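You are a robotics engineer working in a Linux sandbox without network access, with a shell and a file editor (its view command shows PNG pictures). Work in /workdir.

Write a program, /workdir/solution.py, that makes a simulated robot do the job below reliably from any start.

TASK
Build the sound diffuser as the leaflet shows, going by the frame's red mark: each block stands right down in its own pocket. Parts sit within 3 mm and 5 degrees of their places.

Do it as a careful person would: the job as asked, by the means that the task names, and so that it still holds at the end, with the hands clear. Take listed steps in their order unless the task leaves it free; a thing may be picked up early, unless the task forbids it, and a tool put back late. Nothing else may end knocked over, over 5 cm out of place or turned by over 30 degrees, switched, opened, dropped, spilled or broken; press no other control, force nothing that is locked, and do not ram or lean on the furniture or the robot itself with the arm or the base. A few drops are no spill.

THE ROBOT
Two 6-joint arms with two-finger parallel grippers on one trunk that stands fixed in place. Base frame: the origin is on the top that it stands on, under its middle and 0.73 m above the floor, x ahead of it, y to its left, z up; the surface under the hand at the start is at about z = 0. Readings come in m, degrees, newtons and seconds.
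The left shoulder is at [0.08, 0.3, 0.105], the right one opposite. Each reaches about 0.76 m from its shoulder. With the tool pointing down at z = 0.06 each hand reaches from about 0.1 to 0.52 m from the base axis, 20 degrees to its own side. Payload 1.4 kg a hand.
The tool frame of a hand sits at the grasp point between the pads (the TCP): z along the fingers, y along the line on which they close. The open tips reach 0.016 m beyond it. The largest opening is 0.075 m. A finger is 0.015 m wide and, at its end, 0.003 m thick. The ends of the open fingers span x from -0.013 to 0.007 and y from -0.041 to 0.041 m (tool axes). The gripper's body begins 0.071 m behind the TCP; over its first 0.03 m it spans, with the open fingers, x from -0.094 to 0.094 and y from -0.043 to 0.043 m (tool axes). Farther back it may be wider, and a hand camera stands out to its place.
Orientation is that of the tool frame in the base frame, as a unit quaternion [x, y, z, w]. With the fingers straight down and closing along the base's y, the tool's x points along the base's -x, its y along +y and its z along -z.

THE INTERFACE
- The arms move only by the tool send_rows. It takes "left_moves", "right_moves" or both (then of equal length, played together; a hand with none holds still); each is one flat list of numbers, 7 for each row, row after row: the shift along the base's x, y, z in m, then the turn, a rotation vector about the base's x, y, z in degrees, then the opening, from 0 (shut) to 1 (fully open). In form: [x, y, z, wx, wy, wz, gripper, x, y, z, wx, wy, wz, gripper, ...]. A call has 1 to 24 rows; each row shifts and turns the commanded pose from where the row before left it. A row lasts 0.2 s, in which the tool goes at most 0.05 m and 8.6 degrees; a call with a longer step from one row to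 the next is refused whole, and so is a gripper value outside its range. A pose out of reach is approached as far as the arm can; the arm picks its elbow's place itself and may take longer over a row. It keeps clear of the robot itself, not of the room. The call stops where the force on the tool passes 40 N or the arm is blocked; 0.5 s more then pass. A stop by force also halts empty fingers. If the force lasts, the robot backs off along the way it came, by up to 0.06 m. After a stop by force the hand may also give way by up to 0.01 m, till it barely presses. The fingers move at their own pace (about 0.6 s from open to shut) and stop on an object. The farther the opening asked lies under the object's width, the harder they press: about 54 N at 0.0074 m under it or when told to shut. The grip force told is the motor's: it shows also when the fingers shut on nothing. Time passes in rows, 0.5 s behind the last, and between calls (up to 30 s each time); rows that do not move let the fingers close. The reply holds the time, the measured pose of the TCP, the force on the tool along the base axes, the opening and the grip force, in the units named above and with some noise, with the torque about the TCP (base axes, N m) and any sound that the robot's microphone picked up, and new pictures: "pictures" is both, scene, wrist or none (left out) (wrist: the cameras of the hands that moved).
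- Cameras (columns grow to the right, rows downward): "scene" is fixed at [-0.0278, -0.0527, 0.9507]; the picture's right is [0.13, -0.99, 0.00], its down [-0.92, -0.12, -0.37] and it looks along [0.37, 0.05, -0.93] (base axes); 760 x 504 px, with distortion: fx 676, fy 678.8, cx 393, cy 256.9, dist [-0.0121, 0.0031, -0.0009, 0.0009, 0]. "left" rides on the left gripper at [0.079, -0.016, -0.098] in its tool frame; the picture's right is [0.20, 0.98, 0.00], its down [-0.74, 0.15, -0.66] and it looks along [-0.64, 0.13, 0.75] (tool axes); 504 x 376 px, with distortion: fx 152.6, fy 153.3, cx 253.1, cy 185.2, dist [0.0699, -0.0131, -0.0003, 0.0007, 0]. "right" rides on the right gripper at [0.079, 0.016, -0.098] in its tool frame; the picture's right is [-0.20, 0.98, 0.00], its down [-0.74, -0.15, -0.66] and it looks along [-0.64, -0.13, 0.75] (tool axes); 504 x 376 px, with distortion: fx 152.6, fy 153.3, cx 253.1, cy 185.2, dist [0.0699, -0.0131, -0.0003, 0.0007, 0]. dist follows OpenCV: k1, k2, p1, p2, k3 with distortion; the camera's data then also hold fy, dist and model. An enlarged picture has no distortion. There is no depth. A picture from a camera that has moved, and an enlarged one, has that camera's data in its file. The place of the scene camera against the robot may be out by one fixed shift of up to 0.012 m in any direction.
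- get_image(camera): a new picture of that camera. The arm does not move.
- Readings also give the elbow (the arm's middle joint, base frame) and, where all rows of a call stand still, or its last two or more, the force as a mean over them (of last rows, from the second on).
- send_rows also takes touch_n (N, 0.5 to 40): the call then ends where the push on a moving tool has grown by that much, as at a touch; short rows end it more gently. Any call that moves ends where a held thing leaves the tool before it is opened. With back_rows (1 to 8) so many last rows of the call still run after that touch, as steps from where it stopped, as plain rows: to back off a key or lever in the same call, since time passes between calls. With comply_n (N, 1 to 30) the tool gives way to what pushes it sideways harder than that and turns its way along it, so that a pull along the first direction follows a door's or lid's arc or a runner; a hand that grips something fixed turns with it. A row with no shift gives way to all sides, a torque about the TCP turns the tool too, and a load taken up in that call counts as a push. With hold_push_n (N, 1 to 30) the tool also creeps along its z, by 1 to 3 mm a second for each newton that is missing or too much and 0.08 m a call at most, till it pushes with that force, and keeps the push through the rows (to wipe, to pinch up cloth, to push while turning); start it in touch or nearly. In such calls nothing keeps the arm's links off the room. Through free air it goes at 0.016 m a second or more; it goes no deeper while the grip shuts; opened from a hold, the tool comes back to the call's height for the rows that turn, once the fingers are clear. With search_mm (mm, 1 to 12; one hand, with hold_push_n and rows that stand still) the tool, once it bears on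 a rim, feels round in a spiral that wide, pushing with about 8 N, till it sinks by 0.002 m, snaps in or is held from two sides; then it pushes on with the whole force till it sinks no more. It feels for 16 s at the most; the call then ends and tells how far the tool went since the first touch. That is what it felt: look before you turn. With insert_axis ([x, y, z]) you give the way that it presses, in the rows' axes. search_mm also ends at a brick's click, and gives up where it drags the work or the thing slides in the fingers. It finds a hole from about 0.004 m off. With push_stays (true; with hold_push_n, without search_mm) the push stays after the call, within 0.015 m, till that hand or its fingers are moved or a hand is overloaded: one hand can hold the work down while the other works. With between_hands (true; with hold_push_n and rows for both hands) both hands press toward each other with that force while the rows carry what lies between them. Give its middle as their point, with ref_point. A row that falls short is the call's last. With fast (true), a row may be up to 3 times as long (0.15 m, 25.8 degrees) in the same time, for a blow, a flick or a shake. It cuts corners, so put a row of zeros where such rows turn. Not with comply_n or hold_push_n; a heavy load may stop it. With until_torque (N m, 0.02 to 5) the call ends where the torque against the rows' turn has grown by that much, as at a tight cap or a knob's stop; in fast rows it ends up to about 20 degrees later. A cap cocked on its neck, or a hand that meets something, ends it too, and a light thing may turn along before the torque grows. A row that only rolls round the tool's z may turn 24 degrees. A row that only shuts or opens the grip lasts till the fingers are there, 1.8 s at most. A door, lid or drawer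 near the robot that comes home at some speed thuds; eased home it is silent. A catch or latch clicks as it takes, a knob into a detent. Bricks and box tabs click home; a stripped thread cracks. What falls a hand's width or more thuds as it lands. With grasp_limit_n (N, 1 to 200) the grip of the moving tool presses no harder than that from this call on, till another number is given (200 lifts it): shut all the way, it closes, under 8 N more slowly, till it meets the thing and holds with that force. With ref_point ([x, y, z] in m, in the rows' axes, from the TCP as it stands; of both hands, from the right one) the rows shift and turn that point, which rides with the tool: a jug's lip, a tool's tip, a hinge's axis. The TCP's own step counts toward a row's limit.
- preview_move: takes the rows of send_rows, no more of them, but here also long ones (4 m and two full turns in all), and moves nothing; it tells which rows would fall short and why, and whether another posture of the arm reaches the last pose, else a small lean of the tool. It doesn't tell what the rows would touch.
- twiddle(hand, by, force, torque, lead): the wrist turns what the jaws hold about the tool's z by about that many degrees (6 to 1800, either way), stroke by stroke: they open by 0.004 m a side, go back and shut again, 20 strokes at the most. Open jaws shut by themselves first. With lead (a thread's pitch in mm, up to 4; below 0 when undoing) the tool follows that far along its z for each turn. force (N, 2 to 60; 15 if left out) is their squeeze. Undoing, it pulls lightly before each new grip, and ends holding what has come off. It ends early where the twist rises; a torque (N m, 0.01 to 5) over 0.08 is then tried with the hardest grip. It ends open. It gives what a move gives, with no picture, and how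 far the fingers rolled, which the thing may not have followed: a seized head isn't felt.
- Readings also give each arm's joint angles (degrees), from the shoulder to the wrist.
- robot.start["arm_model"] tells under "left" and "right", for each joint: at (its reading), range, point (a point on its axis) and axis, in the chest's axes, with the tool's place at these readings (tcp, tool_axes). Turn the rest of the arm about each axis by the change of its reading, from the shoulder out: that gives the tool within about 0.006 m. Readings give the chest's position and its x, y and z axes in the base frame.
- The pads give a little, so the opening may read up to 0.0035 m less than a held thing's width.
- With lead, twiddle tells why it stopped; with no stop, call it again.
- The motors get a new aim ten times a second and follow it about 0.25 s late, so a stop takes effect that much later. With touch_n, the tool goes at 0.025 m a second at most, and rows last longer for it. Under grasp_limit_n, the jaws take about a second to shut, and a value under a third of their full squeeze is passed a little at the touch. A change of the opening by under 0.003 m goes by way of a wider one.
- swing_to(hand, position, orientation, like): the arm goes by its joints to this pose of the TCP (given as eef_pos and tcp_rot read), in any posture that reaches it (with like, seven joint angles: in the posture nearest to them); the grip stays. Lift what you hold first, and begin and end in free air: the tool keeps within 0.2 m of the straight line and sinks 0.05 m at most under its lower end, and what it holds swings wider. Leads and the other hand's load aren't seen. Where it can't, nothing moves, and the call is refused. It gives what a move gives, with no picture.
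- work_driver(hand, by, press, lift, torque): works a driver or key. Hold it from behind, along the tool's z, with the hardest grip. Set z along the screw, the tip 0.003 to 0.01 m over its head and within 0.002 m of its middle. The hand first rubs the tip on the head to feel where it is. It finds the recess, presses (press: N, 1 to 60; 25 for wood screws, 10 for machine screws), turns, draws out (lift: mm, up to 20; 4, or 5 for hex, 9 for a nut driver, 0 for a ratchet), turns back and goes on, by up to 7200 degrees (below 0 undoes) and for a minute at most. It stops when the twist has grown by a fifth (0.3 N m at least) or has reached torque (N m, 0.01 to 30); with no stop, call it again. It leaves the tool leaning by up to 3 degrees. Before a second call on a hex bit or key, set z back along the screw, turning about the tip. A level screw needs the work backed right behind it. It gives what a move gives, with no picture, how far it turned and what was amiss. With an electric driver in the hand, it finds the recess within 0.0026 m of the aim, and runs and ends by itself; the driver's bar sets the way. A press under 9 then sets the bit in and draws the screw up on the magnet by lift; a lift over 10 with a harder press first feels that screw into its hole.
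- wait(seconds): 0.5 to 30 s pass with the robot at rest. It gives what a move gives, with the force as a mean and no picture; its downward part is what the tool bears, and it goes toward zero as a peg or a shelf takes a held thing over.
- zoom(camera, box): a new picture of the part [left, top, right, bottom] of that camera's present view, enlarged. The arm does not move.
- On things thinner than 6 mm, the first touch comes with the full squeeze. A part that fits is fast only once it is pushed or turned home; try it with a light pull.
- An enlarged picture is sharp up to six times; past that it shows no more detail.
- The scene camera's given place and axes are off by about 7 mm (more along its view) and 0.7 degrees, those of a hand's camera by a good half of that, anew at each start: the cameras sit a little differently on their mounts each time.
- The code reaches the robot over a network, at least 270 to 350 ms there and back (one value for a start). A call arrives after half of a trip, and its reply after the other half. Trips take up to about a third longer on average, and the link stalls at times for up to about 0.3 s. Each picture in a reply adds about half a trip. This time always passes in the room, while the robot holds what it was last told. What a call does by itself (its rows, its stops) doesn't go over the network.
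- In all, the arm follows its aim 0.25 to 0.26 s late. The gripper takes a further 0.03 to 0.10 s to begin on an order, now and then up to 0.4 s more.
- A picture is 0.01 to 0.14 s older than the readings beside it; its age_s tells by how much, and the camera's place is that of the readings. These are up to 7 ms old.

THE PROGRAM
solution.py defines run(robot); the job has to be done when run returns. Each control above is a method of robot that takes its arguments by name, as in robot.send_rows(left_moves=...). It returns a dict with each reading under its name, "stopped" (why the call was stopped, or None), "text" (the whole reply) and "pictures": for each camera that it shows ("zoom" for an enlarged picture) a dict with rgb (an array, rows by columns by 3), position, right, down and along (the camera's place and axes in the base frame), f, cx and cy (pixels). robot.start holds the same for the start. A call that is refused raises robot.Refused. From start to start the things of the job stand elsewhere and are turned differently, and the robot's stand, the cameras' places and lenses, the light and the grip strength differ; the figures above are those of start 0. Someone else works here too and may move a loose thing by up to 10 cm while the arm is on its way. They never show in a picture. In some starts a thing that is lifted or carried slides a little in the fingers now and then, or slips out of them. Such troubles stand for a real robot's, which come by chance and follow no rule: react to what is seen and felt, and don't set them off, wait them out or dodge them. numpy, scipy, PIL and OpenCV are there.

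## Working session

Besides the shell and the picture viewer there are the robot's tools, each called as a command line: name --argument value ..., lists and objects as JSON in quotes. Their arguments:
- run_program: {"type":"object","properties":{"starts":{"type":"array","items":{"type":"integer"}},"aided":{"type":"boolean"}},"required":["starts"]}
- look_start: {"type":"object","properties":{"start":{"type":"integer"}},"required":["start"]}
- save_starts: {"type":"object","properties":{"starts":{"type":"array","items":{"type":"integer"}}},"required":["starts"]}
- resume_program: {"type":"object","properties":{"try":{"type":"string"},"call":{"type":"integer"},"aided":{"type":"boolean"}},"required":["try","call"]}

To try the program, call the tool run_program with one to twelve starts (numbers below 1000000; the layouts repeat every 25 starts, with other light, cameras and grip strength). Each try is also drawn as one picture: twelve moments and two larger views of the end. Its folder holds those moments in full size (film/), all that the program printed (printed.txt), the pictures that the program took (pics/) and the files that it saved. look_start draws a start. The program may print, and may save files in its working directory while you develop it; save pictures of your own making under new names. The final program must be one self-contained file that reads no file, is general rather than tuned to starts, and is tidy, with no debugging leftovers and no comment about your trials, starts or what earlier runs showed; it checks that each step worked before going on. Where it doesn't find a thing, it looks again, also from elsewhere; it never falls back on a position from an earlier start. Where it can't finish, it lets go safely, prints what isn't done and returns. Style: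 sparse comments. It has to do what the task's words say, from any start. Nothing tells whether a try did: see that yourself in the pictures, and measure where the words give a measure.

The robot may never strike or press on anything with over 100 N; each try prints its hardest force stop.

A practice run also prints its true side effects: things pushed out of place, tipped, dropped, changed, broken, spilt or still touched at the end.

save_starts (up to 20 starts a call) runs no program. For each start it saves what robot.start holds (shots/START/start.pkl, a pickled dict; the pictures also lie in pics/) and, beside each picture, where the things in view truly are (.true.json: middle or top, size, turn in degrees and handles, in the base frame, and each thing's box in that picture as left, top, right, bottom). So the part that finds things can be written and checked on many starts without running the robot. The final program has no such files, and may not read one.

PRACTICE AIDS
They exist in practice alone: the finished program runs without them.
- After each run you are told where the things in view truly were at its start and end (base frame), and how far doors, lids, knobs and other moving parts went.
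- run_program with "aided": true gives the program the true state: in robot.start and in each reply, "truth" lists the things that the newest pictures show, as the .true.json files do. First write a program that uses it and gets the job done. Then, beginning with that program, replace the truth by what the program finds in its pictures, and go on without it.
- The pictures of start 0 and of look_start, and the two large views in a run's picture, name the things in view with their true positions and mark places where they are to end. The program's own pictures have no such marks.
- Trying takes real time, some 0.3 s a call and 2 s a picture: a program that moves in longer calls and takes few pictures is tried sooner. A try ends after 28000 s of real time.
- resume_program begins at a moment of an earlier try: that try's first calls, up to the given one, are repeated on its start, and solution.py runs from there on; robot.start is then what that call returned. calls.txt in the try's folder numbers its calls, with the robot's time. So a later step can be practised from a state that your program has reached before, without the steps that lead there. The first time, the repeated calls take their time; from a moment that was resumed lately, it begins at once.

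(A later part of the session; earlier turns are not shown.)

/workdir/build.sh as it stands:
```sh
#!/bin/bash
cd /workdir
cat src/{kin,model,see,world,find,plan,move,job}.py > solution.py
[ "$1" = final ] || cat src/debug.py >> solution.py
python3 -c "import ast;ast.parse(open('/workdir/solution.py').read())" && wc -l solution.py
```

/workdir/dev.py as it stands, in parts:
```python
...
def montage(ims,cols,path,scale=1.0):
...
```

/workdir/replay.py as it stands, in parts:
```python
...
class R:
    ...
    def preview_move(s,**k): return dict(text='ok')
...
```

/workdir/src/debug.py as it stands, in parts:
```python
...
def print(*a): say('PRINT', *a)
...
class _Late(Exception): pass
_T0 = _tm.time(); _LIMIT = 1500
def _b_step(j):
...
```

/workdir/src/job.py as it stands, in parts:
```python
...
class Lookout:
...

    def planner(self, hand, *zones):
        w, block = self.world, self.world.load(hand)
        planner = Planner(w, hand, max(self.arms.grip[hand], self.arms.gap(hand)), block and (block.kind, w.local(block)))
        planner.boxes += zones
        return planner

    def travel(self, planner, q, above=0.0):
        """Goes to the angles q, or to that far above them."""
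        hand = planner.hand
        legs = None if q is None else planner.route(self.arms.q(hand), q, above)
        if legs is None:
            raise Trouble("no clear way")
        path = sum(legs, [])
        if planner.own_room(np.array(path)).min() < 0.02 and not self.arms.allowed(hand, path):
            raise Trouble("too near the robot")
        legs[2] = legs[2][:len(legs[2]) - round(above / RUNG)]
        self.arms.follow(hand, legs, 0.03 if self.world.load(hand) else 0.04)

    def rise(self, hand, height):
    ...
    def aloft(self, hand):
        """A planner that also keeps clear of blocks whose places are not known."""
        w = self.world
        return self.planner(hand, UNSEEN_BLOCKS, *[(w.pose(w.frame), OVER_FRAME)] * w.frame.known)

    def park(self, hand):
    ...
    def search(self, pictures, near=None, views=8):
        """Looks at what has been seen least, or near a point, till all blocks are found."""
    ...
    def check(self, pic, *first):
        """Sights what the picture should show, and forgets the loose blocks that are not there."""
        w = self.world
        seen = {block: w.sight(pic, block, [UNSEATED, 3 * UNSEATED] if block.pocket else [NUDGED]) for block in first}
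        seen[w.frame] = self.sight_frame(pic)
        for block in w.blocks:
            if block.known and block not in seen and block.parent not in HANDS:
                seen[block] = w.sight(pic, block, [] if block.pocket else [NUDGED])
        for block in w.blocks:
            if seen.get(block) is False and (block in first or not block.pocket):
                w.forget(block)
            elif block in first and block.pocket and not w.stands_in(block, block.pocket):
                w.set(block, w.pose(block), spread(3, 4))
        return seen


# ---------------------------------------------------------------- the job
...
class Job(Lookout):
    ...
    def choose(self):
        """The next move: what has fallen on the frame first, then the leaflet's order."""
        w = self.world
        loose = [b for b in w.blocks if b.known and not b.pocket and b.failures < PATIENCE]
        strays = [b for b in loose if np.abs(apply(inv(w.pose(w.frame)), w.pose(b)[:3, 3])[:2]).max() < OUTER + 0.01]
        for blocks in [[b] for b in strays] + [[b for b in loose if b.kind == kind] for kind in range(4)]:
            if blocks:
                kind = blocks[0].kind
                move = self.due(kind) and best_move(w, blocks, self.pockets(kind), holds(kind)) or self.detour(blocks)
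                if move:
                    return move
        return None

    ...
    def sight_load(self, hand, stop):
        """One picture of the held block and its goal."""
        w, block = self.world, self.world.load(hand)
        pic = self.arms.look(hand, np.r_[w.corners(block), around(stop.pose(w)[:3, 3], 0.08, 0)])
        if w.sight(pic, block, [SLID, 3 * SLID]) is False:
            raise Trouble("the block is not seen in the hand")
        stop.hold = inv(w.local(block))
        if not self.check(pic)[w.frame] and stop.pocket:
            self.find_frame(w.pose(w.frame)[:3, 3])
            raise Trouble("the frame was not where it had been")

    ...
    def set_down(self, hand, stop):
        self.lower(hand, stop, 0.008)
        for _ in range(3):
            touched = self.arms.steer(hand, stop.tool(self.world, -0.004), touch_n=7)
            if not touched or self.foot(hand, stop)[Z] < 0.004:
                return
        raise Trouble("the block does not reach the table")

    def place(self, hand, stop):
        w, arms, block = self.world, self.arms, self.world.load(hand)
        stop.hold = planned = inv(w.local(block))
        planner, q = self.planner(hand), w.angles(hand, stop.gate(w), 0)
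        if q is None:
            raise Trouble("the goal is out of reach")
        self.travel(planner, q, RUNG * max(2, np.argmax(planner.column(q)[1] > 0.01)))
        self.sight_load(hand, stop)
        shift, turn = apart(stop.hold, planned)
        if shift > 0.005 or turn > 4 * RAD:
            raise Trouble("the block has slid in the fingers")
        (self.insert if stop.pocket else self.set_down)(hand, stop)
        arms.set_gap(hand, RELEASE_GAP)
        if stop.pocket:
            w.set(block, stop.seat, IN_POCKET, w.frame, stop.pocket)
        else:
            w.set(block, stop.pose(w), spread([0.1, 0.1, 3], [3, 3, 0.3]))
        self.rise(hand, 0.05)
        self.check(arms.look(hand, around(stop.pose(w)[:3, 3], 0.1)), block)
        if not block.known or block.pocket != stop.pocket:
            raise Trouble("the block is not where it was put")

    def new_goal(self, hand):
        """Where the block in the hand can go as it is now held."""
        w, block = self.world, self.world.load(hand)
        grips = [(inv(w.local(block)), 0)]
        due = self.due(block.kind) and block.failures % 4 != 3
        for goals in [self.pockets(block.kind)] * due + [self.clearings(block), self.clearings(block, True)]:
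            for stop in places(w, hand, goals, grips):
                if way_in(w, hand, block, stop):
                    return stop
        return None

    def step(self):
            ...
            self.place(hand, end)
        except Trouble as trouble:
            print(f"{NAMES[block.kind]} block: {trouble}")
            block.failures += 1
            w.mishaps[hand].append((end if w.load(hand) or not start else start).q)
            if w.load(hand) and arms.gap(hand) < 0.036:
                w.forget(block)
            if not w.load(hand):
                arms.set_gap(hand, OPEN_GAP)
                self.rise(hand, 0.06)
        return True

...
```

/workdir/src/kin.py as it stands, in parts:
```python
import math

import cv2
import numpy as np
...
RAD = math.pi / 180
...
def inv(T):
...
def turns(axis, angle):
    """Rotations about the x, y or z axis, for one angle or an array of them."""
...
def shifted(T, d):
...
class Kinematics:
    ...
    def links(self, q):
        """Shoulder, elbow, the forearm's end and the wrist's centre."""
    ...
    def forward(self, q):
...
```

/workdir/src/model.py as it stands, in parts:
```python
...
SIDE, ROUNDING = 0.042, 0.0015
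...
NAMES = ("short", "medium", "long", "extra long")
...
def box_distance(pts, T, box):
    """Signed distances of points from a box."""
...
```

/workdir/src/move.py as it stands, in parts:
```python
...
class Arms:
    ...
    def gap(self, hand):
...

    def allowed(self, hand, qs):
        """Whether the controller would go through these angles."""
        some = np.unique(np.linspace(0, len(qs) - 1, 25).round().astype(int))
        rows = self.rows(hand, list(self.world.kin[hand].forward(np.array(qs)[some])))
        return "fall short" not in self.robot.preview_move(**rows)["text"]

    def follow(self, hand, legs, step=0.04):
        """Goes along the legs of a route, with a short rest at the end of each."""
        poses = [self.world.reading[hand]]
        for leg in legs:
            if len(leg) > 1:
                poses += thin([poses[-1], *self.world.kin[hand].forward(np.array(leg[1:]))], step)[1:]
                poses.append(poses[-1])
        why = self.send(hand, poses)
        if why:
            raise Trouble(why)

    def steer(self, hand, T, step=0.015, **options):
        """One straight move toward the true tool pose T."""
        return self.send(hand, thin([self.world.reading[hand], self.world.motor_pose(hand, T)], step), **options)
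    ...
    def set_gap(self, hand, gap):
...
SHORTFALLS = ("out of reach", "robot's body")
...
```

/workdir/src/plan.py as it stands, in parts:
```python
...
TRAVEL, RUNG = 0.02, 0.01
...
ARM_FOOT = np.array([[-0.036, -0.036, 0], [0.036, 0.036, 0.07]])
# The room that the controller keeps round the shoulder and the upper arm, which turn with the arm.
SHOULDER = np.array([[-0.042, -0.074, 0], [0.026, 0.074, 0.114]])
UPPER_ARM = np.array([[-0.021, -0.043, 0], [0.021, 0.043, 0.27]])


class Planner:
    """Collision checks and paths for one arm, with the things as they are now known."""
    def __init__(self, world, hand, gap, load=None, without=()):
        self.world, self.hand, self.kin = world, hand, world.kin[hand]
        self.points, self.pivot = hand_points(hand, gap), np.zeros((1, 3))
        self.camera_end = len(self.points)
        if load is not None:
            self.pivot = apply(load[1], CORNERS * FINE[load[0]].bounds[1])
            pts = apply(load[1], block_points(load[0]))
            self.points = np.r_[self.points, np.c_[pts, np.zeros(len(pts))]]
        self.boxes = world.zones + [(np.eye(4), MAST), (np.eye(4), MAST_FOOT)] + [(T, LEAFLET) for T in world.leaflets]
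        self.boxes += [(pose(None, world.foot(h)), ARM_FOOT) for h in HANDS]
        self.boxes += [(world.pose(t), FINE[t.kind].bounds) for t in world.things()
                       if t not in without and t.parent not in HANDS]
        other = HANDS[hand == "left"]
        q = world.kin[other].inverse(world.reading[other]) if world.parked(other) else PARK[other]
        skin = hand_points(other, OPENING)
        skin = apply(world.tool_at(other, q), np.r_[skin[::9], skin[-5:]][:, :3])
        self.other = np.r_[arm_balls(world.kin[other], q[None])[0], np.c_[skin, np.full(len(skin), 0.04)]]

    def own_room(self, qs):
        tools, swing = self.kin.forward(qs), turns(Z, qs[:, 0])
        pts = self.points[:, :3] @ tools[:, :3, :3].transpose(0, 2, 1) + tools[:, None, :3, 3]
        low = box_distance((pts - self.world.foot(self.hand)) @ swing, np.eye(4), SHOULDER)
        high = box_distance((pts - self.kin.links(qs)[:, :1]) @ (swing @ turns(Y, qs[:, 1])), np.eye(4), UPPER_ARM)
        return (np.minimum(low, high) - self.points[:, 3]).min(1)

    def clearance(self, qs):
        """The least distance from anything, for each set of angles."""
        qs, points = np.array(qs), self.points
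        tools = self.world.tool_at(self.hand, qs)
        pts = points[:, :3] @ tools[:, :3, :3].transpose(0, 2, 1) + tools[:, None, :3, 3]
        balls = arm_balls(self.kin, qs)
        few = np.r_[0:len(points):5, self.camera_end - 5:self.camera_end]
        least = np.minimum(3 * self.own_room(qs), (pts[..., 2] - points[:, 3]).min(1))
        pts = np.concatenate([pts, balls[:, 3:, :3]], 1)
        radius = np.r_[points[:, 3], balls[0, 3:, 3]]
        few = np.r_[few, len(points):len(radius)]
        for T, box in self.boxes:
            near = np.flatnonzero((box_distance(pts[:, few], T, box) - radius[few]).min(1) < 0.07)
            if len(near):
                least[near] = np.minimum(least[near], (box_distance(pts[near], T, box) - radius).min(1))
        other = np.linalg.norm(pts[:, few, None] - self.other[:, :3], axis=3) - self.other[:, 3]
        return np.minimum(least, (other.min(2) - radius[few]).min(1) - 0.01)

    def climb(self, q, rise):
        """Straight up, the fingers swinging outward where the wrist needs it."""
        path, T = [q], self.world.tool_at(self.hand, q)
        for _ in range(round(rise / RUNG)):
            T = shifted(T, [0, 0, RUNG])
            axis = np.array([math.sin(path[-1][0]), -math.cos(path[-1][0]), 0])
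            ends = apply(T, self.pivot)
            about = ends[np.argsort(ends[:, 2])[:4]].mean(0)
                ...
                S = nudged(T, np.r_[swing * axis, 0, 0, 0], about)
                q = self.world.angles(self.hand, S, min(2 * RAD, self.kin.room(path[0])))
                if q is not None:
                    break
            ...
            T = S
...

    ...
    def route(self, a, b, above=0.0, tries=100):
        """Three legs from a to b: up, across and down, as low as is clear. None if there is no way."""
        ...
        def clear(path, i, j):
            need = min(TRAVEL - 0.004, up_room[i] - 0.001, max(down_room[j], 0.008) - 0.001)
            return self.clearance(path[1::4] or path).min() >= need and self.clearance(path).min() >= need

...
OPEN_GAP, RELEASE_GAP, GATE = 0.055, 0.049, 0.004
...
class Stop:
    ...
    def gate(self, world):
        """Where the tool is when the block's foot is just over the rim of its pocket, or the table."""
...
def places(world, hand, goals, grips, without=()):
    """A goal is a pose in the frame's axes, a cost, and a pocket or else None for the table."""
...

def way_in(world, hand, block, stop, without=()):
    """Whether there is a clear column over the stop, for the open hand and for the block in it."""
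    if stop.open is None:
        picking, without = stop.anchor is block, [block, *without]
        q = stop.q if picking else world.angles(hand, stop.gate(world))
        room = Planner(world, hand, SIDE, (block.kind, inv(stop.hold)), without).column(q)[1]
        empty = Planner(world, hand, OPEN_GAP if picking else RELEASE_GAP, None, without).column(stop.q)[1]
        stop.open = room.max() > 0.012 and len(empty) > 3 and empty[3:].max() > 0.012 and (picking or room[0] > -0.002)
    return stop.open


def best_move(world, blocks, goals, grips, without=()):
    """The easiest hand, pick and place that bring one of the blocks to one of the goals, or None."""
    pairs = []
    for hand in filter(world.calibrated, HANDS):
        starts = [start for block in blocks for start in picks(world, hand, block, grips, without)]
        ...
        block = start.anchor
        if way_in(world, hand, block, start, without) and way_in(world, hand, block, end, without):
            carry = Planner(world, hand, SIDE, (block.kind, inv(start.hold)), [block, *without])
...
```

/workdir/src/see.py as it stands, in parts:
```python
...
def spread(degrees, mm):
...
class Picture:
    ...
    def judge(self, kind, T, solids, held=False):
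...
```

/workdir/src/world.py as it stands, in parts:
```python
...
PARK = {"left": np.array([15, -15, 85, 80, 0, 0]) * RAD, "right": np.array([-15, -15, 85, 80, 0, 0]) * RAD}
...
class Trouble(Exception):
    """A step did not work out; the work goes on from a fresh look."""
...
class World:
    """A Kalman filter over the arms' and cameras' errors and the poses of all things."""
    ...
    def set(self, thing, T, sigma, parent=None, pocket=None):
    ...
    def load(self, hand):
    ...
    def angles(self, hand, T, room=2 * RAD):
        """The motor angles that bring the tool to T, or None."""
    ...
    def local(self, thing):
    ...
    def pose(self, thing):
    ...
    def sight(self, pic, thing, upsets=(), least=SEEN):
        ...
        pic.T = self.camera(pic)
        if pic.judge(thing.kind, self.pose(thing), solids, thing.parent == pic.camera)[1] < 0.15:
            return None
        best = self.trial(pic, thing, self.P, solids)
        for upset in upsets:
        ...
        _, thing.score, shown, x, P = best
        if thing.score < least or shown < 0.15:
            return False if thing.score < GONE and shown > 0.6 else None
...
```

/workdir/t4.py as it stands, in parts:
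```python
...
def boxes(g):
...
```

```bash
cd /workdir && cat > t45.py <<'E'
exec(open('dev.py').read())
from scipy.optimize import minimize, least_squares
st,Q,B,M=pickle.load(open('self.pkl','rb')); w=World(st); h='left'; kin=w.kin[h]
Q,B=Q[~M],B[~M]
pl=Planner(w,h,.055); c=pl.own_room(Q); keep=(c<.05)&(c>-.02); Q,B=Q[keep],B[keep]
T=kin.forward(Q); lk=kin.links(Q); Rz=turns(Z,Q[:,0])
def tool(p): return np.einsum('nij,ni->nj',T[:,:3,:3],p-T[:,:3,3])
sh=tool(lk[:,0]); el=tool(lk[:,1]); u=(el-sh)/kin.upper; side=np.einsum('nij,ni->nj',T[:,:3,:3],Rz[:,:,1]); fw=np.cross(side,u)
ft=tool(np.r_[kin.base,0]+0*lk[:,0]); upv=T[:,2,:3]
def own(x,K):
    S=x[6:6+4*K].reshape(K,4); C=np.r_[S[:,:3],S[1:,:3]*[1,-1,1]]; r=np.r_[S[:,3],S[1:,3]]
    d=C-sh[:,None]; a=np.einsum('nkj,nj->nk',d,u); b=np.einsum('nkj,nj->nk',d,side); c=np.einsum('nkj,nj->nk',d,fw)
    D=np.sqrt(np.minimum(a-x[0],0)**2+np.maximum(np.abs(b)-x[1],0)**2+(c-x[2])**2)-r-.04
    d=C-ft[:,None]; z=np.einsum('nkj,nj->nk',d,upv); rr=np.sqrt((d**2).sum(2)-z**2)
    E=np.hypot(rr,np.maximum(z-x[3],0))-r-x[4]
    return np.minimum(D,E)
best=None
rng=np.random.default_rng(0)
for K in (4,5,5,6,6,7):
    x0=np.r_[0,0,0,.05,.04,0,[.089,-.018,-.109,.015],np.array([[-.01,.03,0,.01],[-.01,.04,-.07,.02],[-.05,.04,-.08,.02],[-.02,.03,-.03,.02],[-.03,0,-.12,.04],[.04,0,-.1,.01]])[:K-1].ravel()]+rng.normal(size=6+4*K)*.003
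    def res(x):
        c=own(x/100,K).min(1); return np.sqrt(np.logaddexp(0,np.where(B,c,-c)/.0015)+1e-9)
    r=least_squares(res,x0*100,diff_step=None,max_nfev=60,loss='soft_l1'); x=r.x/100; D=own(x,K); c=D.min(1)
    print(K,(res(r.x)**2).mean(),'wrong',((c>0)==B).sum(),np.sort(c[B])[-8:]*1000,np.sort(c[~B])[:8]*1000); print(x[:5]*1000); print(np.c_[x[6:].reshape(K,4)*1000]); print(np.bincount(D.argmin(1)[B]))
E
time python3 t45.py
```

```text
4 0.23427433379983312 wrong 231 [5.849 6.145 6.404 7.493 7.595 7.639 8.298 8.423] [-9.429 -8.449 -7.387 -5.916 -5.603 -5.442 -4.962 -4.92 ]
[ 70.599 -83.402  77.317   7.992  82.834]
[[  -3.132   -8.109 -174.228   78.574]
 [ -34.347    9.594 -132.894   73.475]
 [ -48.898   -0.127 -164.905   74.294]
 [ -43.536    0.    -172.803   79.232]]
[366 179   0 151 127   0 139]
5 0.18007927499912235 wrong 126 [12.126 14.299 14.913 15.125 15.579 17.463 17.982 18.975] [-5.679 -5.39  -5.26  -5.183 -4.861 -4.146 -4.008 -3.689]
[ 17.974 -10.408  23.549  53.902  49.416]
[[  57.159  -16.908 -141.801   28.799]
 [  -4.06    31.335   -0.633   14.099]
 [ -10.161   42.249  -87.959   22.32 ]
 [ -52.47     0.067  -97.697   63.114]
 [ -12.979   29.174  -48.25    23.241]]
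[313  12 170  87  75   4 168  72  61]
5 0.176368097222021 wrong 126 [12.286 14.246 15.23  15.972 16.153 16.473 17.209 19.534] [-6.161 -5.933 -5.506 -5.076 -4.472 -4.36  -3.993 -3.965]
[18.294 -9.883 30.299 65.707 63.965]
[[  53.252  -16.561 -141.377   25.257]
 [  -4.283   32.954  -23.631    7.886]
 [ -10.45    43.445  -95.025   15.785]
 [ -53.197    0.005 -100.12    57.368]
 [ -14.431   31.121  -65.773   20.85 ]]
[318  22 120  86 116  15 133  67  85]
6 0.1788938985614458 wrong 129 [12.988 14.38  14.677 15.854 16.492 17.154 18.24  19.125] [-6.201 -5.895 -5.175 -5.168 -5.143 -4.286 -4.154 -3.943]
[15.503 -7.524 30.373 68.947 64.73 ]
[[  55.069  -16.837 -140.508   22.607]
 [   5.987   35.832  -15.541   -3.596]
 [ -11.031   41.704  -89.585   15.649]
 [ -53.424    0.715  -96.755   54.741]
 [ -12.399   30.915  -51.473   14.998]
 [ -29.062   -0.617 -117.739   33.981]]
[314  16 164  76  81   0   8 162  71  62   8]
6 0.18265299976325133 wrong 136 [12.945 14.424 15.176 15.664 16.152 17.647 18.07  19.022] [-5.632 -4.978 -4.96  -4.644 -4.568 -4.484 -4.348 -4.129]
[ 16.964 -12.865  21.278  59.64   60.392]
[[  56.148  -16.857 -138.623   31.458]
 [ -10.243   28.994  -33.878   23.231]
 [ -10.972   41.061  -87.005   25.992]
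 [ -55.111    0.364  -97.291   64.504]
 [ -38.711   30.369  -66.73    27.736]
 [ -40.458    6.933 -116.814   44.87 ]]
[314  76 185  62  18   2  49 184  50  22]
7 0.18322611760019392 wrong 137 [10.421 12.035 13.931 14.527 15.019 17.046 17.882 18.467] [-5.697 -5.118 -4.936 -4.932 -4.438 -4.242 -4.195 -4.081]
[ 20.466 -14.117  28.224  53.45   32.921]
[[  51.109  -15.879 -142.325   30.703]
 [ -12.609   27.953  -45.354   22.395]
 [ -12.995   38.619  -91.124   24.647]
 [ -57.847   12.251  -97.696   48.574]
 [ -44.19    29.642  -42.469   16.276]
 [ -42.199  -22.283 -111.295   39.977]
 [  63.859   -1.15  -156.224   15.416]]
[294  72 184  32   6  36   1  52 184  31   2  45  23]
real	0m14.816s
user	0m29.088s
sys	0m0.076s
```

```bash
cd /workdir && ls shots | tr '\n' ' '; ls shots/3 shots/3/pics; cat t24.py | head -30; grep -l "leaflet" t2*.py t1*.py; ls runs/007_start3 runs/007_start7
```

```text
0 1 10 11 12 13 14 15 16 17 18 19 2 20 21 22 23 24 25 26 27 28 29 3 30 31 32 4 5 6 7 8 9 shots/3:
pics
start.pkl

shots/3/pics:
000_left.json
000_left.png
000_left.true.json
000_right.json
000_right.png
000_right.true.json
000_scene.json
000_scene.png
000_scene.true.json
exec(open('dev.py').read())
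st,L=load_run('009_start5'); w=restore(st,[l for l in L if l[0]=='pick'][0][3])
j=Job.__new__(Job); j.world=w; y=w.pose(w.frame)[1,3]; j.spots=grid([0.03, y - 0.38, 0], [0.6, y + 0.39, 1e-3], 0.02); j.bare=0
pics=[at_look(st,L,l[1])[1] for l in L if l[0]=='look'][:10]; j.realign(pics); solids=w.solids()
for pic in pics:
    like,iv=pic.colour_at(j.spots,TABLE); j.bare+=(like-.25)*(iv&pic.unhidden(j.spots,solids))
for r in j.bare.reshape(-1,29).T[::-1]: print(''.join('#' if v<-.1 else '.' if v>.1 else '?' for v in r[::-1]))
t=time.time(); print([(w.pose(w.frame)@g[0])[:2,3].round(2) for g in j.clearings(w.blocks[0])[::3]]); m=j.detour([w.blocks[0]]); print(m[0],m[2].pose(w)[:3,3],time.time()-t)
b=w.blocks[12]; T=w.pose(b)
for a in range(0,180,30):
    w.set(b,pose(turns(Z,a*RAD)@LYING,[.2,.2,.021]),spread(1,1)); t=time.time(); m=j.detour([b]); print(a,m and (m[0],m[2].pose(w)[:3,3],round(math.degrees(math.atan2(m[1].hold[0,2],-m[1].hold[2,2])))),round(time.time()-t,1))
w.set(b,T,spread(1,1))
b=w.blocks[2]; T=w.pose(b)
for a in range(0,180,30):
    w.set(b,pose(turns(Z,a*RAD)@LYING,[.2,.2,.021]),spread(1,1)); t=time.time(); m=j.detour([b]); print(a,m and (m[0],m[2].pose(w)[:3,3],round(math.degrees(math.atan2(m[1].hold[0,2],-m[1].hold[2,2])))),round(time.time()-t,1))
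w.set(b,T,spread(1,1))
for b in (w.blocks[0],w.blocks[5],w.blocks[9],w.blocks[13]):
    T=w.pose(b); w.forget(b); t=time.time(); F=loose_fits(pics[:],b.kind,T[:3,3],w.solids()); print([(round(float(s),2),round(apart(S,T)[0]*1000),round(float(S[2,2]),2)) for s,S in sorted(F,key=lambda f:-f[0])[:8]],time.time()-t); w.set(b,T,spread(1,1))
t12.py
t13.py
t17.py
runs/007_start3:
calls.txt
film
film.png
log.pkl
pics
printed.txt
solution.py

runs/007_start7:
calls.txt
film
film.png
log.pkl
pics
printed.txt
solution.py
```

```bash
cd /workdir && cat t17.py | head -50; cat > t46.py <<'E'
exec(open('dev.py').read())
ims=[]
for s in (3,7,11,14,22,24,12,2,19):
    im=cv2.imread(f'shots/{s}/pics/000_scene.png')[...,::-1].copy(); cv2.putText(im,str(s),(5,30),0,1,(255,0,0),2); ims.append(im)
montage(ims,3,'m.png',.85)
E
python3 t46.py; python3 -c "
import json;d=json.load(open('/workdir/shots/3/pics/000_scene.true.json'));print(str(d)[:1500])"
```

```text
exec(open('dev.py').read())
for n in map(int,sys.argv[1:]):
    st=pickle.load(open(f'shots/{n}/start.pkl','rb')); w=World(st); allt={}
    for m in (n,n+25):
      for f in glob.glob(f'shots/{m}/pics/*.true.json'):
        for t in json.load(open(f))['things']: allt[(t['name'],*np.round(t['centre'],2))]=t
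    for k,T in bodies_of(allt.values()):
        free=[w.frame] if k==4 else [b for b in w.blocks if b.kind==k and not b.known]
        if free and not any(np.linalg.norm(w.pose(b)[:3,3]-T[:3,3])<.03 for b in w.things()): w.set(free[0],T,spread(1,1))
    if not w.frame.known: print(n,'no frame'); continue
    F=w.pose(w.frame); fy=F[1,3]
    front=[w.pose(b)[0,3]+.04 for b in w.blocks if b.known and abs(w.pose(b)[1,3]-fy)<.2]
    lx=max(front+[F[0,3]+.135])
    w.leaflets=[pose(turns(Y,LEAFLET_LEAN),[lx,fy,0]),pose(turns(Y,LEAFLET_LEAN),[lx-.055,fy+.525,0])]
    w.zones=[(np.eye(4),np.array([[.12,fy+.43,-1],[1,2,.19]])),(np.eye(4),np.array([[.12,-2,-1],[1,fy-.45,.19]]))]
    for h in HANDS: w.reading[h]=w.kin[h].forward(PARK[h]); w.sightings[h]=2*(abs(w.foot(h)[1]-fy)<.55)
    o=[];t=time.time()
    for kind in range(4):
        pockets=[(r,c) for r in range(4) for c in range(4) if PATTERN[r][c]==kind]
        while True:
            bl=[b for b in w.blocks if b.kind==kind and b.known and b.pocket is None]
            if not bl: break
            m=best_move(w,bl,[(F@pocket_pose(*p),p) for p in pockets])
            if m is None:
                b=bl[0]; p=pockets[0]
                o.append(f"FAIL({kind},{[(w.pose(b)[:2,3].round(2).tolist(),[len(picks(w,h,b,holds(kind))) for h in HANDS]) for b in bl]},{[(p,[len(places(w,h,[(F@pocket_pose(*p),p)],holds(kind))) for h in HANDS]) for p in pockets]})")
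            else:
                h,b,s,e=m; p=e.pocket; o.append(f"{h[0]}{math.degrees(math.asin(s.hold[0,2])):.0f}"+('*' if s.cost+e.cost>4 else ''))
            w.set(b,pocket_pose(*p),spread(1,1),w.frame); b.pocket=p; pockets.remove(p)
    print(n,len(o),' '.join(o),round(time.time()-t))
{'time_s': 0.0, 'things': [{'name': 'diffuser frame', 'centre': [0.369, 0.029, 0.016], 'size': [0.207, 0.208, 0.032], 'yaw': -100.0, 'tilt': 0, 'foot_top_z': [0.0, 0.033], 'box': [299, 289, 490, 379]}, {'name': 'short block', 'centre': [0.193, -0.081, 0.015], 'size': [0.042, 0.042, 0.03], 'yaw': 100.0, 'tilt': 0, 'foot_top_z': [0.0, 0.03], 'box': [240, 359, 294, 408]}, {'name': 'short block', 'centre': [0.556, 0.283, 0.015], 'size': [0.042, 0.042, 0.03], 'yaw': 3.0, 'tilt': 0, 'foot_top_z': [0.0, 0.03], 'box': [420, 258, 438, 279]}, {'name': 'short block', 'centre': [0.381, 0.193, 0.015], 'size': [0.042, 0.042, 0.03], 'yaw': -98.0, 'tilt': 0, 'foot_top_z': [0.0, 0.03], 'box': [339, 280, 371, 296]}, {'name': 'medium block', 'centre': [0.372, -0.139, 0.028], 'size': [0.042, 0.042, 0.055], 'yaw': -65.0, 'tilt': 0, 'foot_top_z': [0.0, 0.055], 'box': [420, 333, 464, 402]}, {'name': 'medium block', 'centre': [0.268, -0.138, 0.028], 'size': [0.042, 0.042, 0.055], 'yaw': -117.0, 'tilt': 0, 'foot_top_z': [0.0, 0.055], 'box': [327, 348, 376, 415]}, {'name': 'medium block', 'centre': [0.228, 0.272, 0.028], 'size': [0.042, 0.042, 0.055], 'yaw': -71.0, 'tilt': 0, 'foot_top_z': [0.0, 0.055], 'box': [256, 290, 263, 302]}, {'name': 'medium block', 'centre': [0.246, -0.233, 0.028], 'size': [0.042, 0.042, 0.055], 'yaw': -94.0, 'tilt': 0, 'foot_top_z': [0.0, 0.055], 'box': [333, 385, 393, 472]}, {'name': 'long block', 'centre': [0.47, -0.176, 0.04], 'size': [0.042, 0.042, 0.08], 'yaw': -96.0, '
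```

View /workdir/m.png

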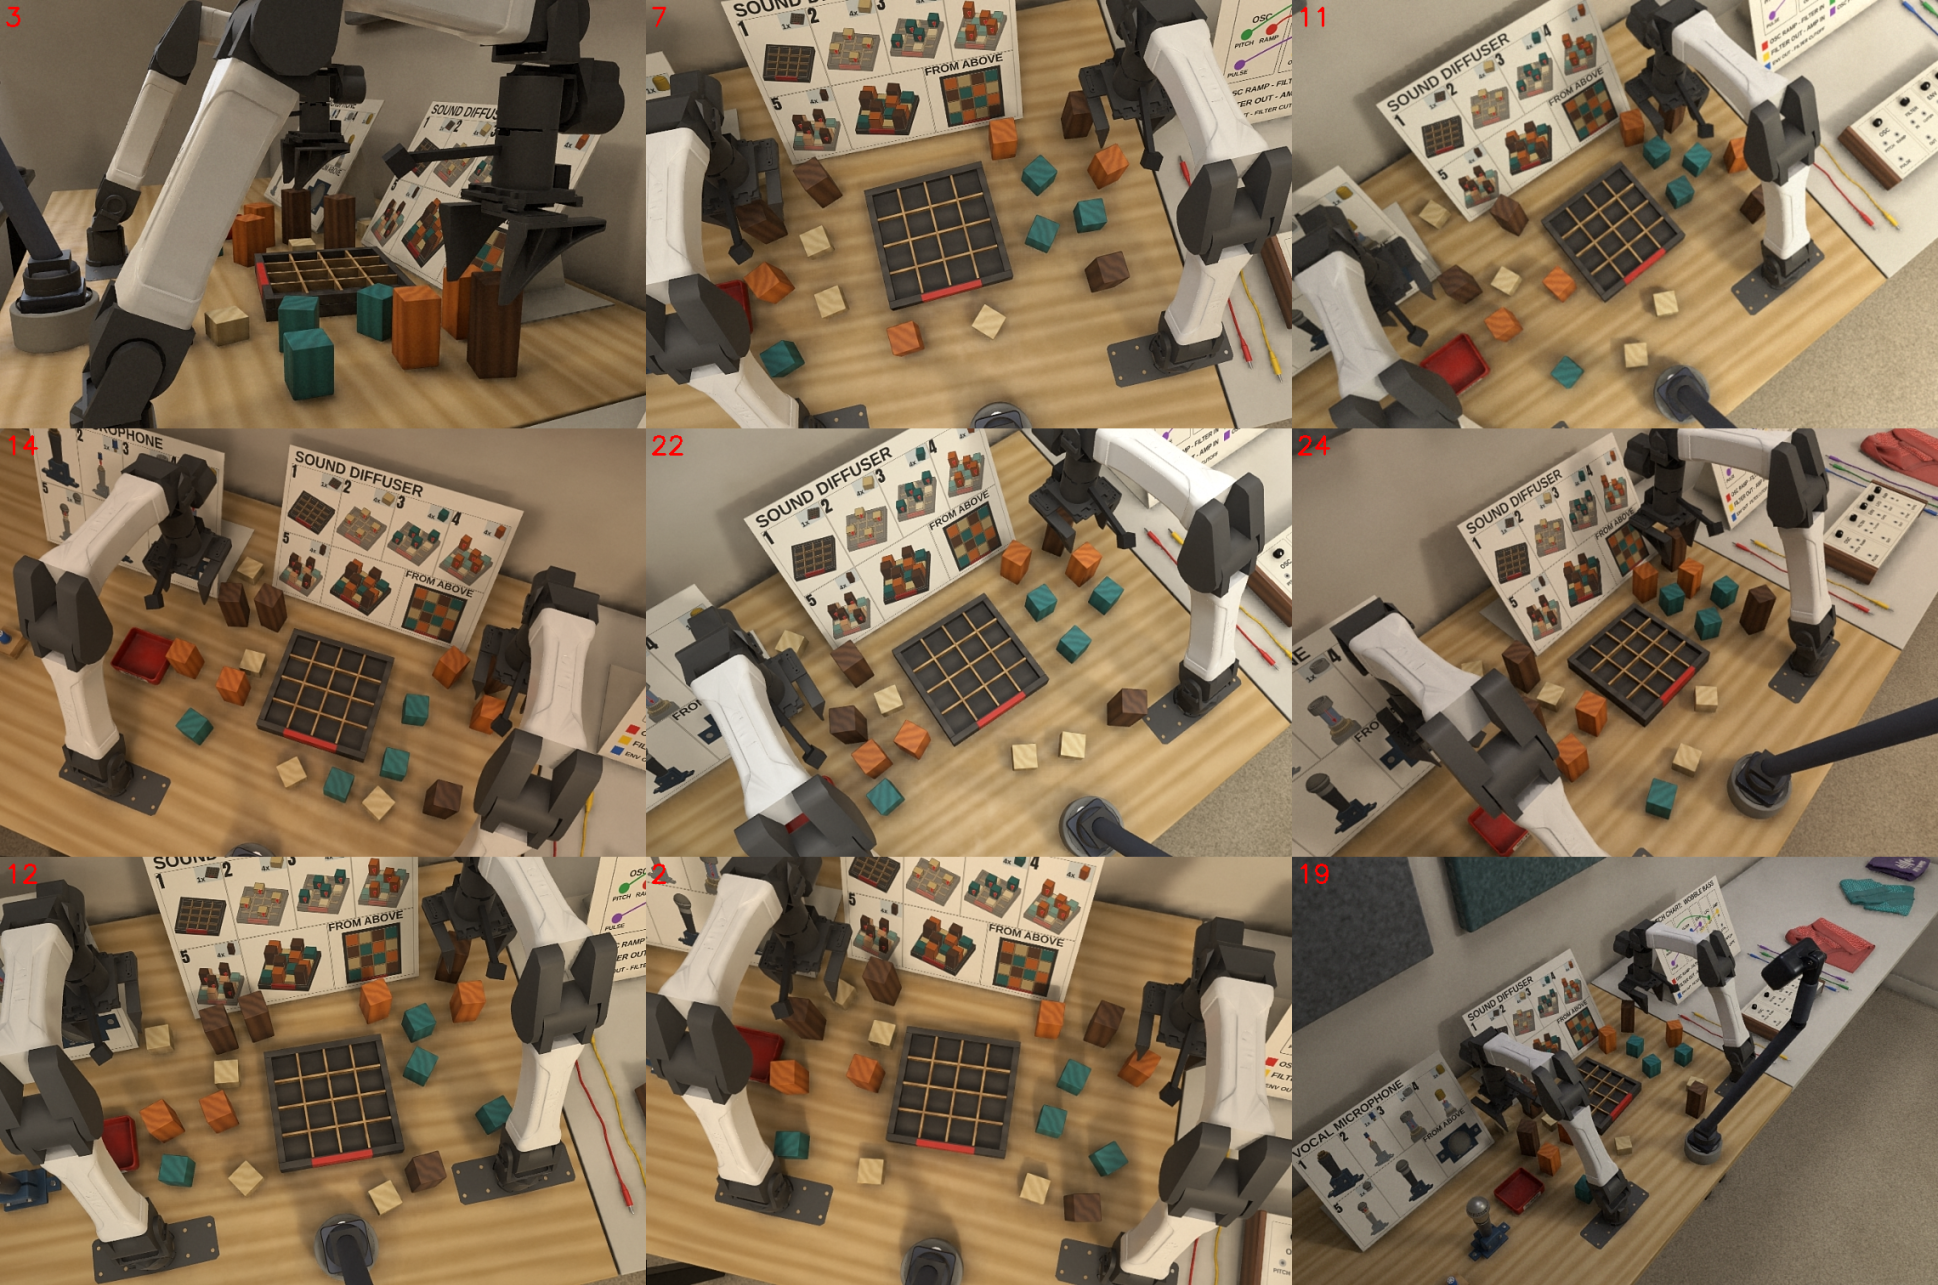

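```bash
cd /workdir && cp -r src src_012 && python3 - <<'E'
import re
def sub(f,a,b,n=1):
    s=open(f'src/{f}.py').read(); assert s.count(a)>=1,(f,a); assert n==0 or s.count(a)==n,(f,a,s.count(a)); open(f'src/{f}.py','w').write(s.replace(a,b))
sub('kin','import math\n','import math\nimport re\n')
# own room
sub('plan','''# The room that the controller keeps round the shoulder and the upper arm, which turn with the arm.
SHOULDER = np.array([[-0.042, -0.074, 0], [0.026, 0.074, 0.114]])
UPPER_ARM = np.array([[-0.021, -0.043, 0], [0.021, 0.043, 0.27]])
''','''# The controller keeps about OWN_ROOM round these cores of the arm's base and of the upper arm.
SHOULDER = np.array([[-0.02, -0.01, 0], [0, 0.01, 0.07]])
UPPER_ARM = np.array([[0, -0.005, -0.008], [0, 0.005, 0.26]])
OWN_ROOM = 0.045
''')
sub('plan','return (np.minimum(low, high) - self.points[:, 3]).min(1)','return (np.minimum(low, high) - self.points[:, 3]).min(1) - OWN_ROOM')
sub('plan','least = np.minimum(3 * self.own_room(qs), ','least = np.minimum(self.own_room(qs) + 0.01, ')
sub('plan','''        self.boxes = world.zones + [''','''        self.doubtful = []
        self.boxes = world.zones + [''')
sub('plan','''        other = np.linalg.norm(pts[:, few, None]''','''        for T, box in self.doubtful:
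            room = (box_distance(pts, T, box) - radius).min(1)
            least = np.minimum(least, np.maximum(room, 0.009 + 0.03 * room))
        other = np.linalg.norm(pts[:, few, None]''')
sub('plan','''            need = min(TRAVEL - 0.004, up_room[i] - 0.001, max(down_room[j], 0.008) - 0.001)
''','''            need = min(TRAVEL - 0.004, max(up_room[i], 0) - 0.0005, max(down_room[j], 0.008) - 0.001)
''')
sub('plan','min(2 * RAD, self.kin.room(path[0]))','min(3 * RAD, self.kin.room(path[0]))')
sub('plan','''def way_in(world, hand, block, stop, without=()):
    """Whether there is a clear column over the stop, for the open hand and for the block in it."""
    if stop.open is None:
        picking, without = stop.anchor is block, [block, *without]
        q = stop.q if picking else world.angles(hand, stop.gate(world))
        room = Planner(world, hand, SIDE, (block.kind, inv(stop.hold)), without).column(q)[1]
        empty = Planner(world, hand, OPEN_GAP if picking else RELEASE_GAP, None, without).column(stop.q)[1]
        stop.open = room.max() > 0.012 and len(empty) > 3 and empty[3:].max() > 0.012 and (picking or room[0] > -0.002)
    return stop.open


def best_move(world, blocks, goals, grips, without=()):
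    """The easiest hand, pick and place that bring one of the blocks to one of the goals, or None."""
    pairs = []
''','''def way_in(arms, hand, block, stop, without=()):
    """Whether there is a clear column over the stop, for the open hand and for the block in it."""
    if stop.open is None:
        world, picking, without = arms.world, stop.anchor is block, [block, *without]
        q = stop.q if picking else world.angles(hand, stop.gate(world))
        room = Planner(world, hand, SIDE, (block.kind, inv(stop.hold)), without).column(q)[1]
        planner = Planner(world, hand, OPEN_GAP if picking else RELEASE_GAP, None, without)
        column, empty = planner.column(stop.q)
        stop.open = (room.max() > 0.012 and (picking or room[0] > -0.002) and len(empty) > 3 and empty[3:].max() > 0.012
                     and (planner.own_room(np.array(column[:8])).min() > 0.025 or arms.allows(hand, column[:8])))
    return stop.open


def best_move(arms, blocks, goals, grips, without=()):
    """The easiest hand, pick and place that bring one of the blocks to one of the goals, or None."""
    world, pairs = arms.world, []
''')
sub('plan','if way_in(world, hand, block, start, without) and way_in(world, hand, block, end, without):','if way_in(arms, hand, block, start, without) and way_in(arms, hand, block, end, without):')
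sub('move','''    def allowed(self, hand, qs):
        """Whether the controller would go through these angles."""
        some = np.unique(np.linspace(0, len(qs) - 1, 25).round().astype(int))
        rows = self.rows(hand, list(self.world.kin[hand].forward(np.array(qs)[some])))
        return "fall short" not in self.robot.preview_move(**rows)["text"]

    def follow(self, hand, legs, step=0.04):
        """Goes along the legs of a route, with a short rest at the end of each."""
''','''    def allows(self, hand, column):
        """Whether the controller would let the hand down the column, even a little nearer to the shoulder."""
        kin = self.world.kin[hand]
        nearer = turns(Z, column[0][0]) @ [-0.003, 0, -0.002]
        poses = [*kin.forward(np.linspace(self.q(hand), column[-1], 8)), *(shifted(kin.forward(q), nearer) for q in column[::-1])]
        short = re.search(r"fall short: rows?([\\d, ]+)", self.robot.preview_move(**self.rows(hand, poses))["text"])
        return not short or all(int(row) < 8 for row in re.findall(r"\\d+", short[1]))

    def follow(self, hand, legs, step=0.04):
        """Goes along the legs of a route, with a short rest at the end of each. False if the arm falls short."""
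''')
sub('move','''        if why:
            raise Trouble(why)

    def steer''','''        if why and why not in SHORTFALLS:
            raise Trouble(why)
        return not why

    def steer''')
sub('job','''    def planner(self, hand, *zones):
        w, block = self.world, self.world.load(hand)
        planner = Planner(w, hand, max(self.arms.grip[hand], self.arms.gap(hand)), block and (block.kind, w.local(block)))
        planner.boxes += zones
        return planner
''','''    def planner(self, hand):
        w, block = self.world, self.world.load(hand)
        return Planner(w, hand, max(self.arms.grip[hand], self.arms.gap(hand)), block and (block.kind, w.local(block)))
''')
sub('job','''        legs = None if q is None else planner.route(self.arms.q(hand), q, above)
        if legs is None:
            raise Trouble("no clear way")
        path = sum(legs, [])
        if planner.own_room(np.array(path)).min() < 0.02 and not self.arms.allowed(hand, path):
            raise Trouble("too near the robot")
        legs[2] = legs[2][:len(legs[2]) - round(above / RUNG)]
        self.arms.follow(hand, legs, 0.03 if self.world.load(hand) else 0.04)
''','''        for _ in range(3):
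            legs = planner.route(self.arms.q(hand), q, above)
            if legs is None:
                raise Trouble("no clear way")
            legs[2] = legs[2][:len(legs[2]) - round(above / RUNG)]
            if self.arms.follow(hand, legs, 0.03 if self.world.load(hand) else 0.04):
                return
        raise Trouble("the arm falls short")
''')
sub('job','''        w = self.world
        return self.planner(hand, UNSEEN_BLOCKS, *[(w.pose(w.frame), OVER_FRAME)] * w.frame.known)
''','''        w, planner = self.world, self.planner(hand)
        planner.doubtful = [UNSEEN_BLOCKS] + [(w.pose(w.frame), OVER_FRAME)] * w.frame.known
        return planner
''')
sub('job','''        """Sights what the picture should show, and forgets the loose blocks that are not there."""''','''        """Sights what the picture should show and forgets the loose blocks that are not there.
        Tells whether the frame, or what stands in it, is seen in its place."""''')
sub('job','''                w.set(block, w.pose(block), spread(3, 4))
        return seen
''','''                w.set(block, w.pose(block), spread(3, 4))
        seated = [seen.get(block) for block in w.blocks if block.pocket]
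        return seen[w.frame] or seated.count(True) > 1 + 2 * seated.count(False)
''')
sub('job','if not self.check(pic)[w.frame] and stop.pocket:','if not self.check(pic) and stop.pocket:')
sub('job','best_move(w,','best_move(self.arms,',0)
sub('job','way_in(w,','way_in(self.arms,')
sub('job','''        for blocks in [[b] for b in strays] + [[b for b in loose if b.kind == kind] for kind in range(4)]:
            if blocks:
''','''        for blocks in [[b] for b in strays] + [[b for b in loose if b.kind == kind] for kind in range(4) if self.due(kind)]:
            if blocks:
''')
sub('job','''            raise Trouble("the block has slid in the fingers")
''','''            print(f"{NAMES[block.kind]} block: it has slid in the fingers")
            return
''')
sub('job','''            for stop in places(w, hand, goals, grips):
''','''            stops = places(w, hand, goals, grips)
            for stop in sorted(stops, key=lambda stop: stop.cost + 2 * np.abs(stop.q - self.arms.q(hand)).max()):
''')
sub('job','''                arms.set_gap(hand, OPEN_GAP)
                self.rise(hand, 0.06)
''','''                arms.set_gap(hand, OPEN_GAP)
                self.rise(hand, min(0.06, 0.19 - w.tool(hand)[Z, 3]))
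''')
sub('world','''        if pic.judge(thing.kind, self.pose(thing), solids, thing.parent == pic.camera)[1] < 0.15:
            return None
''','''        glimpse = 0.08 if thing is self.frame else 0.15
        if pic.judge(thing.kind, self.pose(thing), solids, thing.parent == pic.camera)[1] < glimpse:
            return None
''')
sub('world','if thing.score < least or shown < 0.15:','if thing.score < least or shown < glimpse:')
E
cat > t47.py <<'E'
exec(open('dev.py').read())
st,Q,B,M=pickle.load(open('self.pkl','rb')); w=World(st); pl=Planner(w,'left',.055)
c=pl.own_room(Q)
for lo in np.arange(-.03,.04,.005):
    s=(c>=lo)&(c<lo+.005)&~M; print(round(lo,3),s.sum(),B[s].mean().round(2))
w.reading['right']=w.kin['right'].forward(PARK['right']); pl=Planner(w,'left',.055); pl.boxes=pl.boxes[:2]; c=pl.clearance(Q[M])
for lo in np.arange(-.03,.02,.005):
    s=(c>=lo)&(c<lo+.005); print('mast',round(lo,3),s.sum(),B[M][s].mean().round(2))
E
python3 t47.py
```

```text
-0.03 86 1.0
-0.025 148 0.99
-0.02 170 0.85
-0.015 181 0.81
-0.01 197 0.69
-0.005 198 0.5
0.0 197 0.36
0.005 200 0.13
0.01 168 0.06
0.015 210 0.04
0.02 194 0.02
0.025 202 0.02
0.03 189 0.01
0.035 161 0.0
0.04 167 0.0
mast -0.03 50 0.5
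mast -0.025 69 0.55
mast -0.02 105 0.48
mast -0.015 115 0.46
mast -0.01 115 0.33
mast -0.005 126 0.17
mast 0.0 98 0.12
mast 0.005 98 0.02
mast 0.01 110 0.0
mast 0.015 105 0.03
```

```bash
cd /workdir && sed -i 's/_LIMIT = 1500/_LIMIT = 1800/' src/debug.py && ./build.sh && python3 -m pyflakes solution.py 2>/dev/null | head; cat replay.py | head -20
```

```text
1868 solution.py
# feeds a logged run's pictures to solution.py as far as they last (catches crashes)
exec(open('dev.py').read())
import os, solution
st,L=load_run(sys.argv[1]); calls=[l for l in L if l[0]=='call']
class R:
    start=st
    class Refused(Exception): pass
    def __init__(s): s.i=0; s.last=st
    def nxt(s,name):
        while calls[s.i][2]!=name:
            if calls[s.i][2]=='send_rows': s.last=calls[s.i][4]
            s.i+=1
        s.i+=1; c=calls[s.i-1]; p=rawpic(L,c[1]); return dict(c[4],pictures={'zoom':p,'scene':p})
    def zoom(s,**k): return s.nxt('zoom')
    def get_image(s,**k): return s.nxt('get_image')
    def preview_move(s,**k): return dict(text='ok')
    def send_rows(s,**k):
        r=dict(s.last,stopped=None,text='')
        for h in HANDS:
            if h+'_moves' in k:
```

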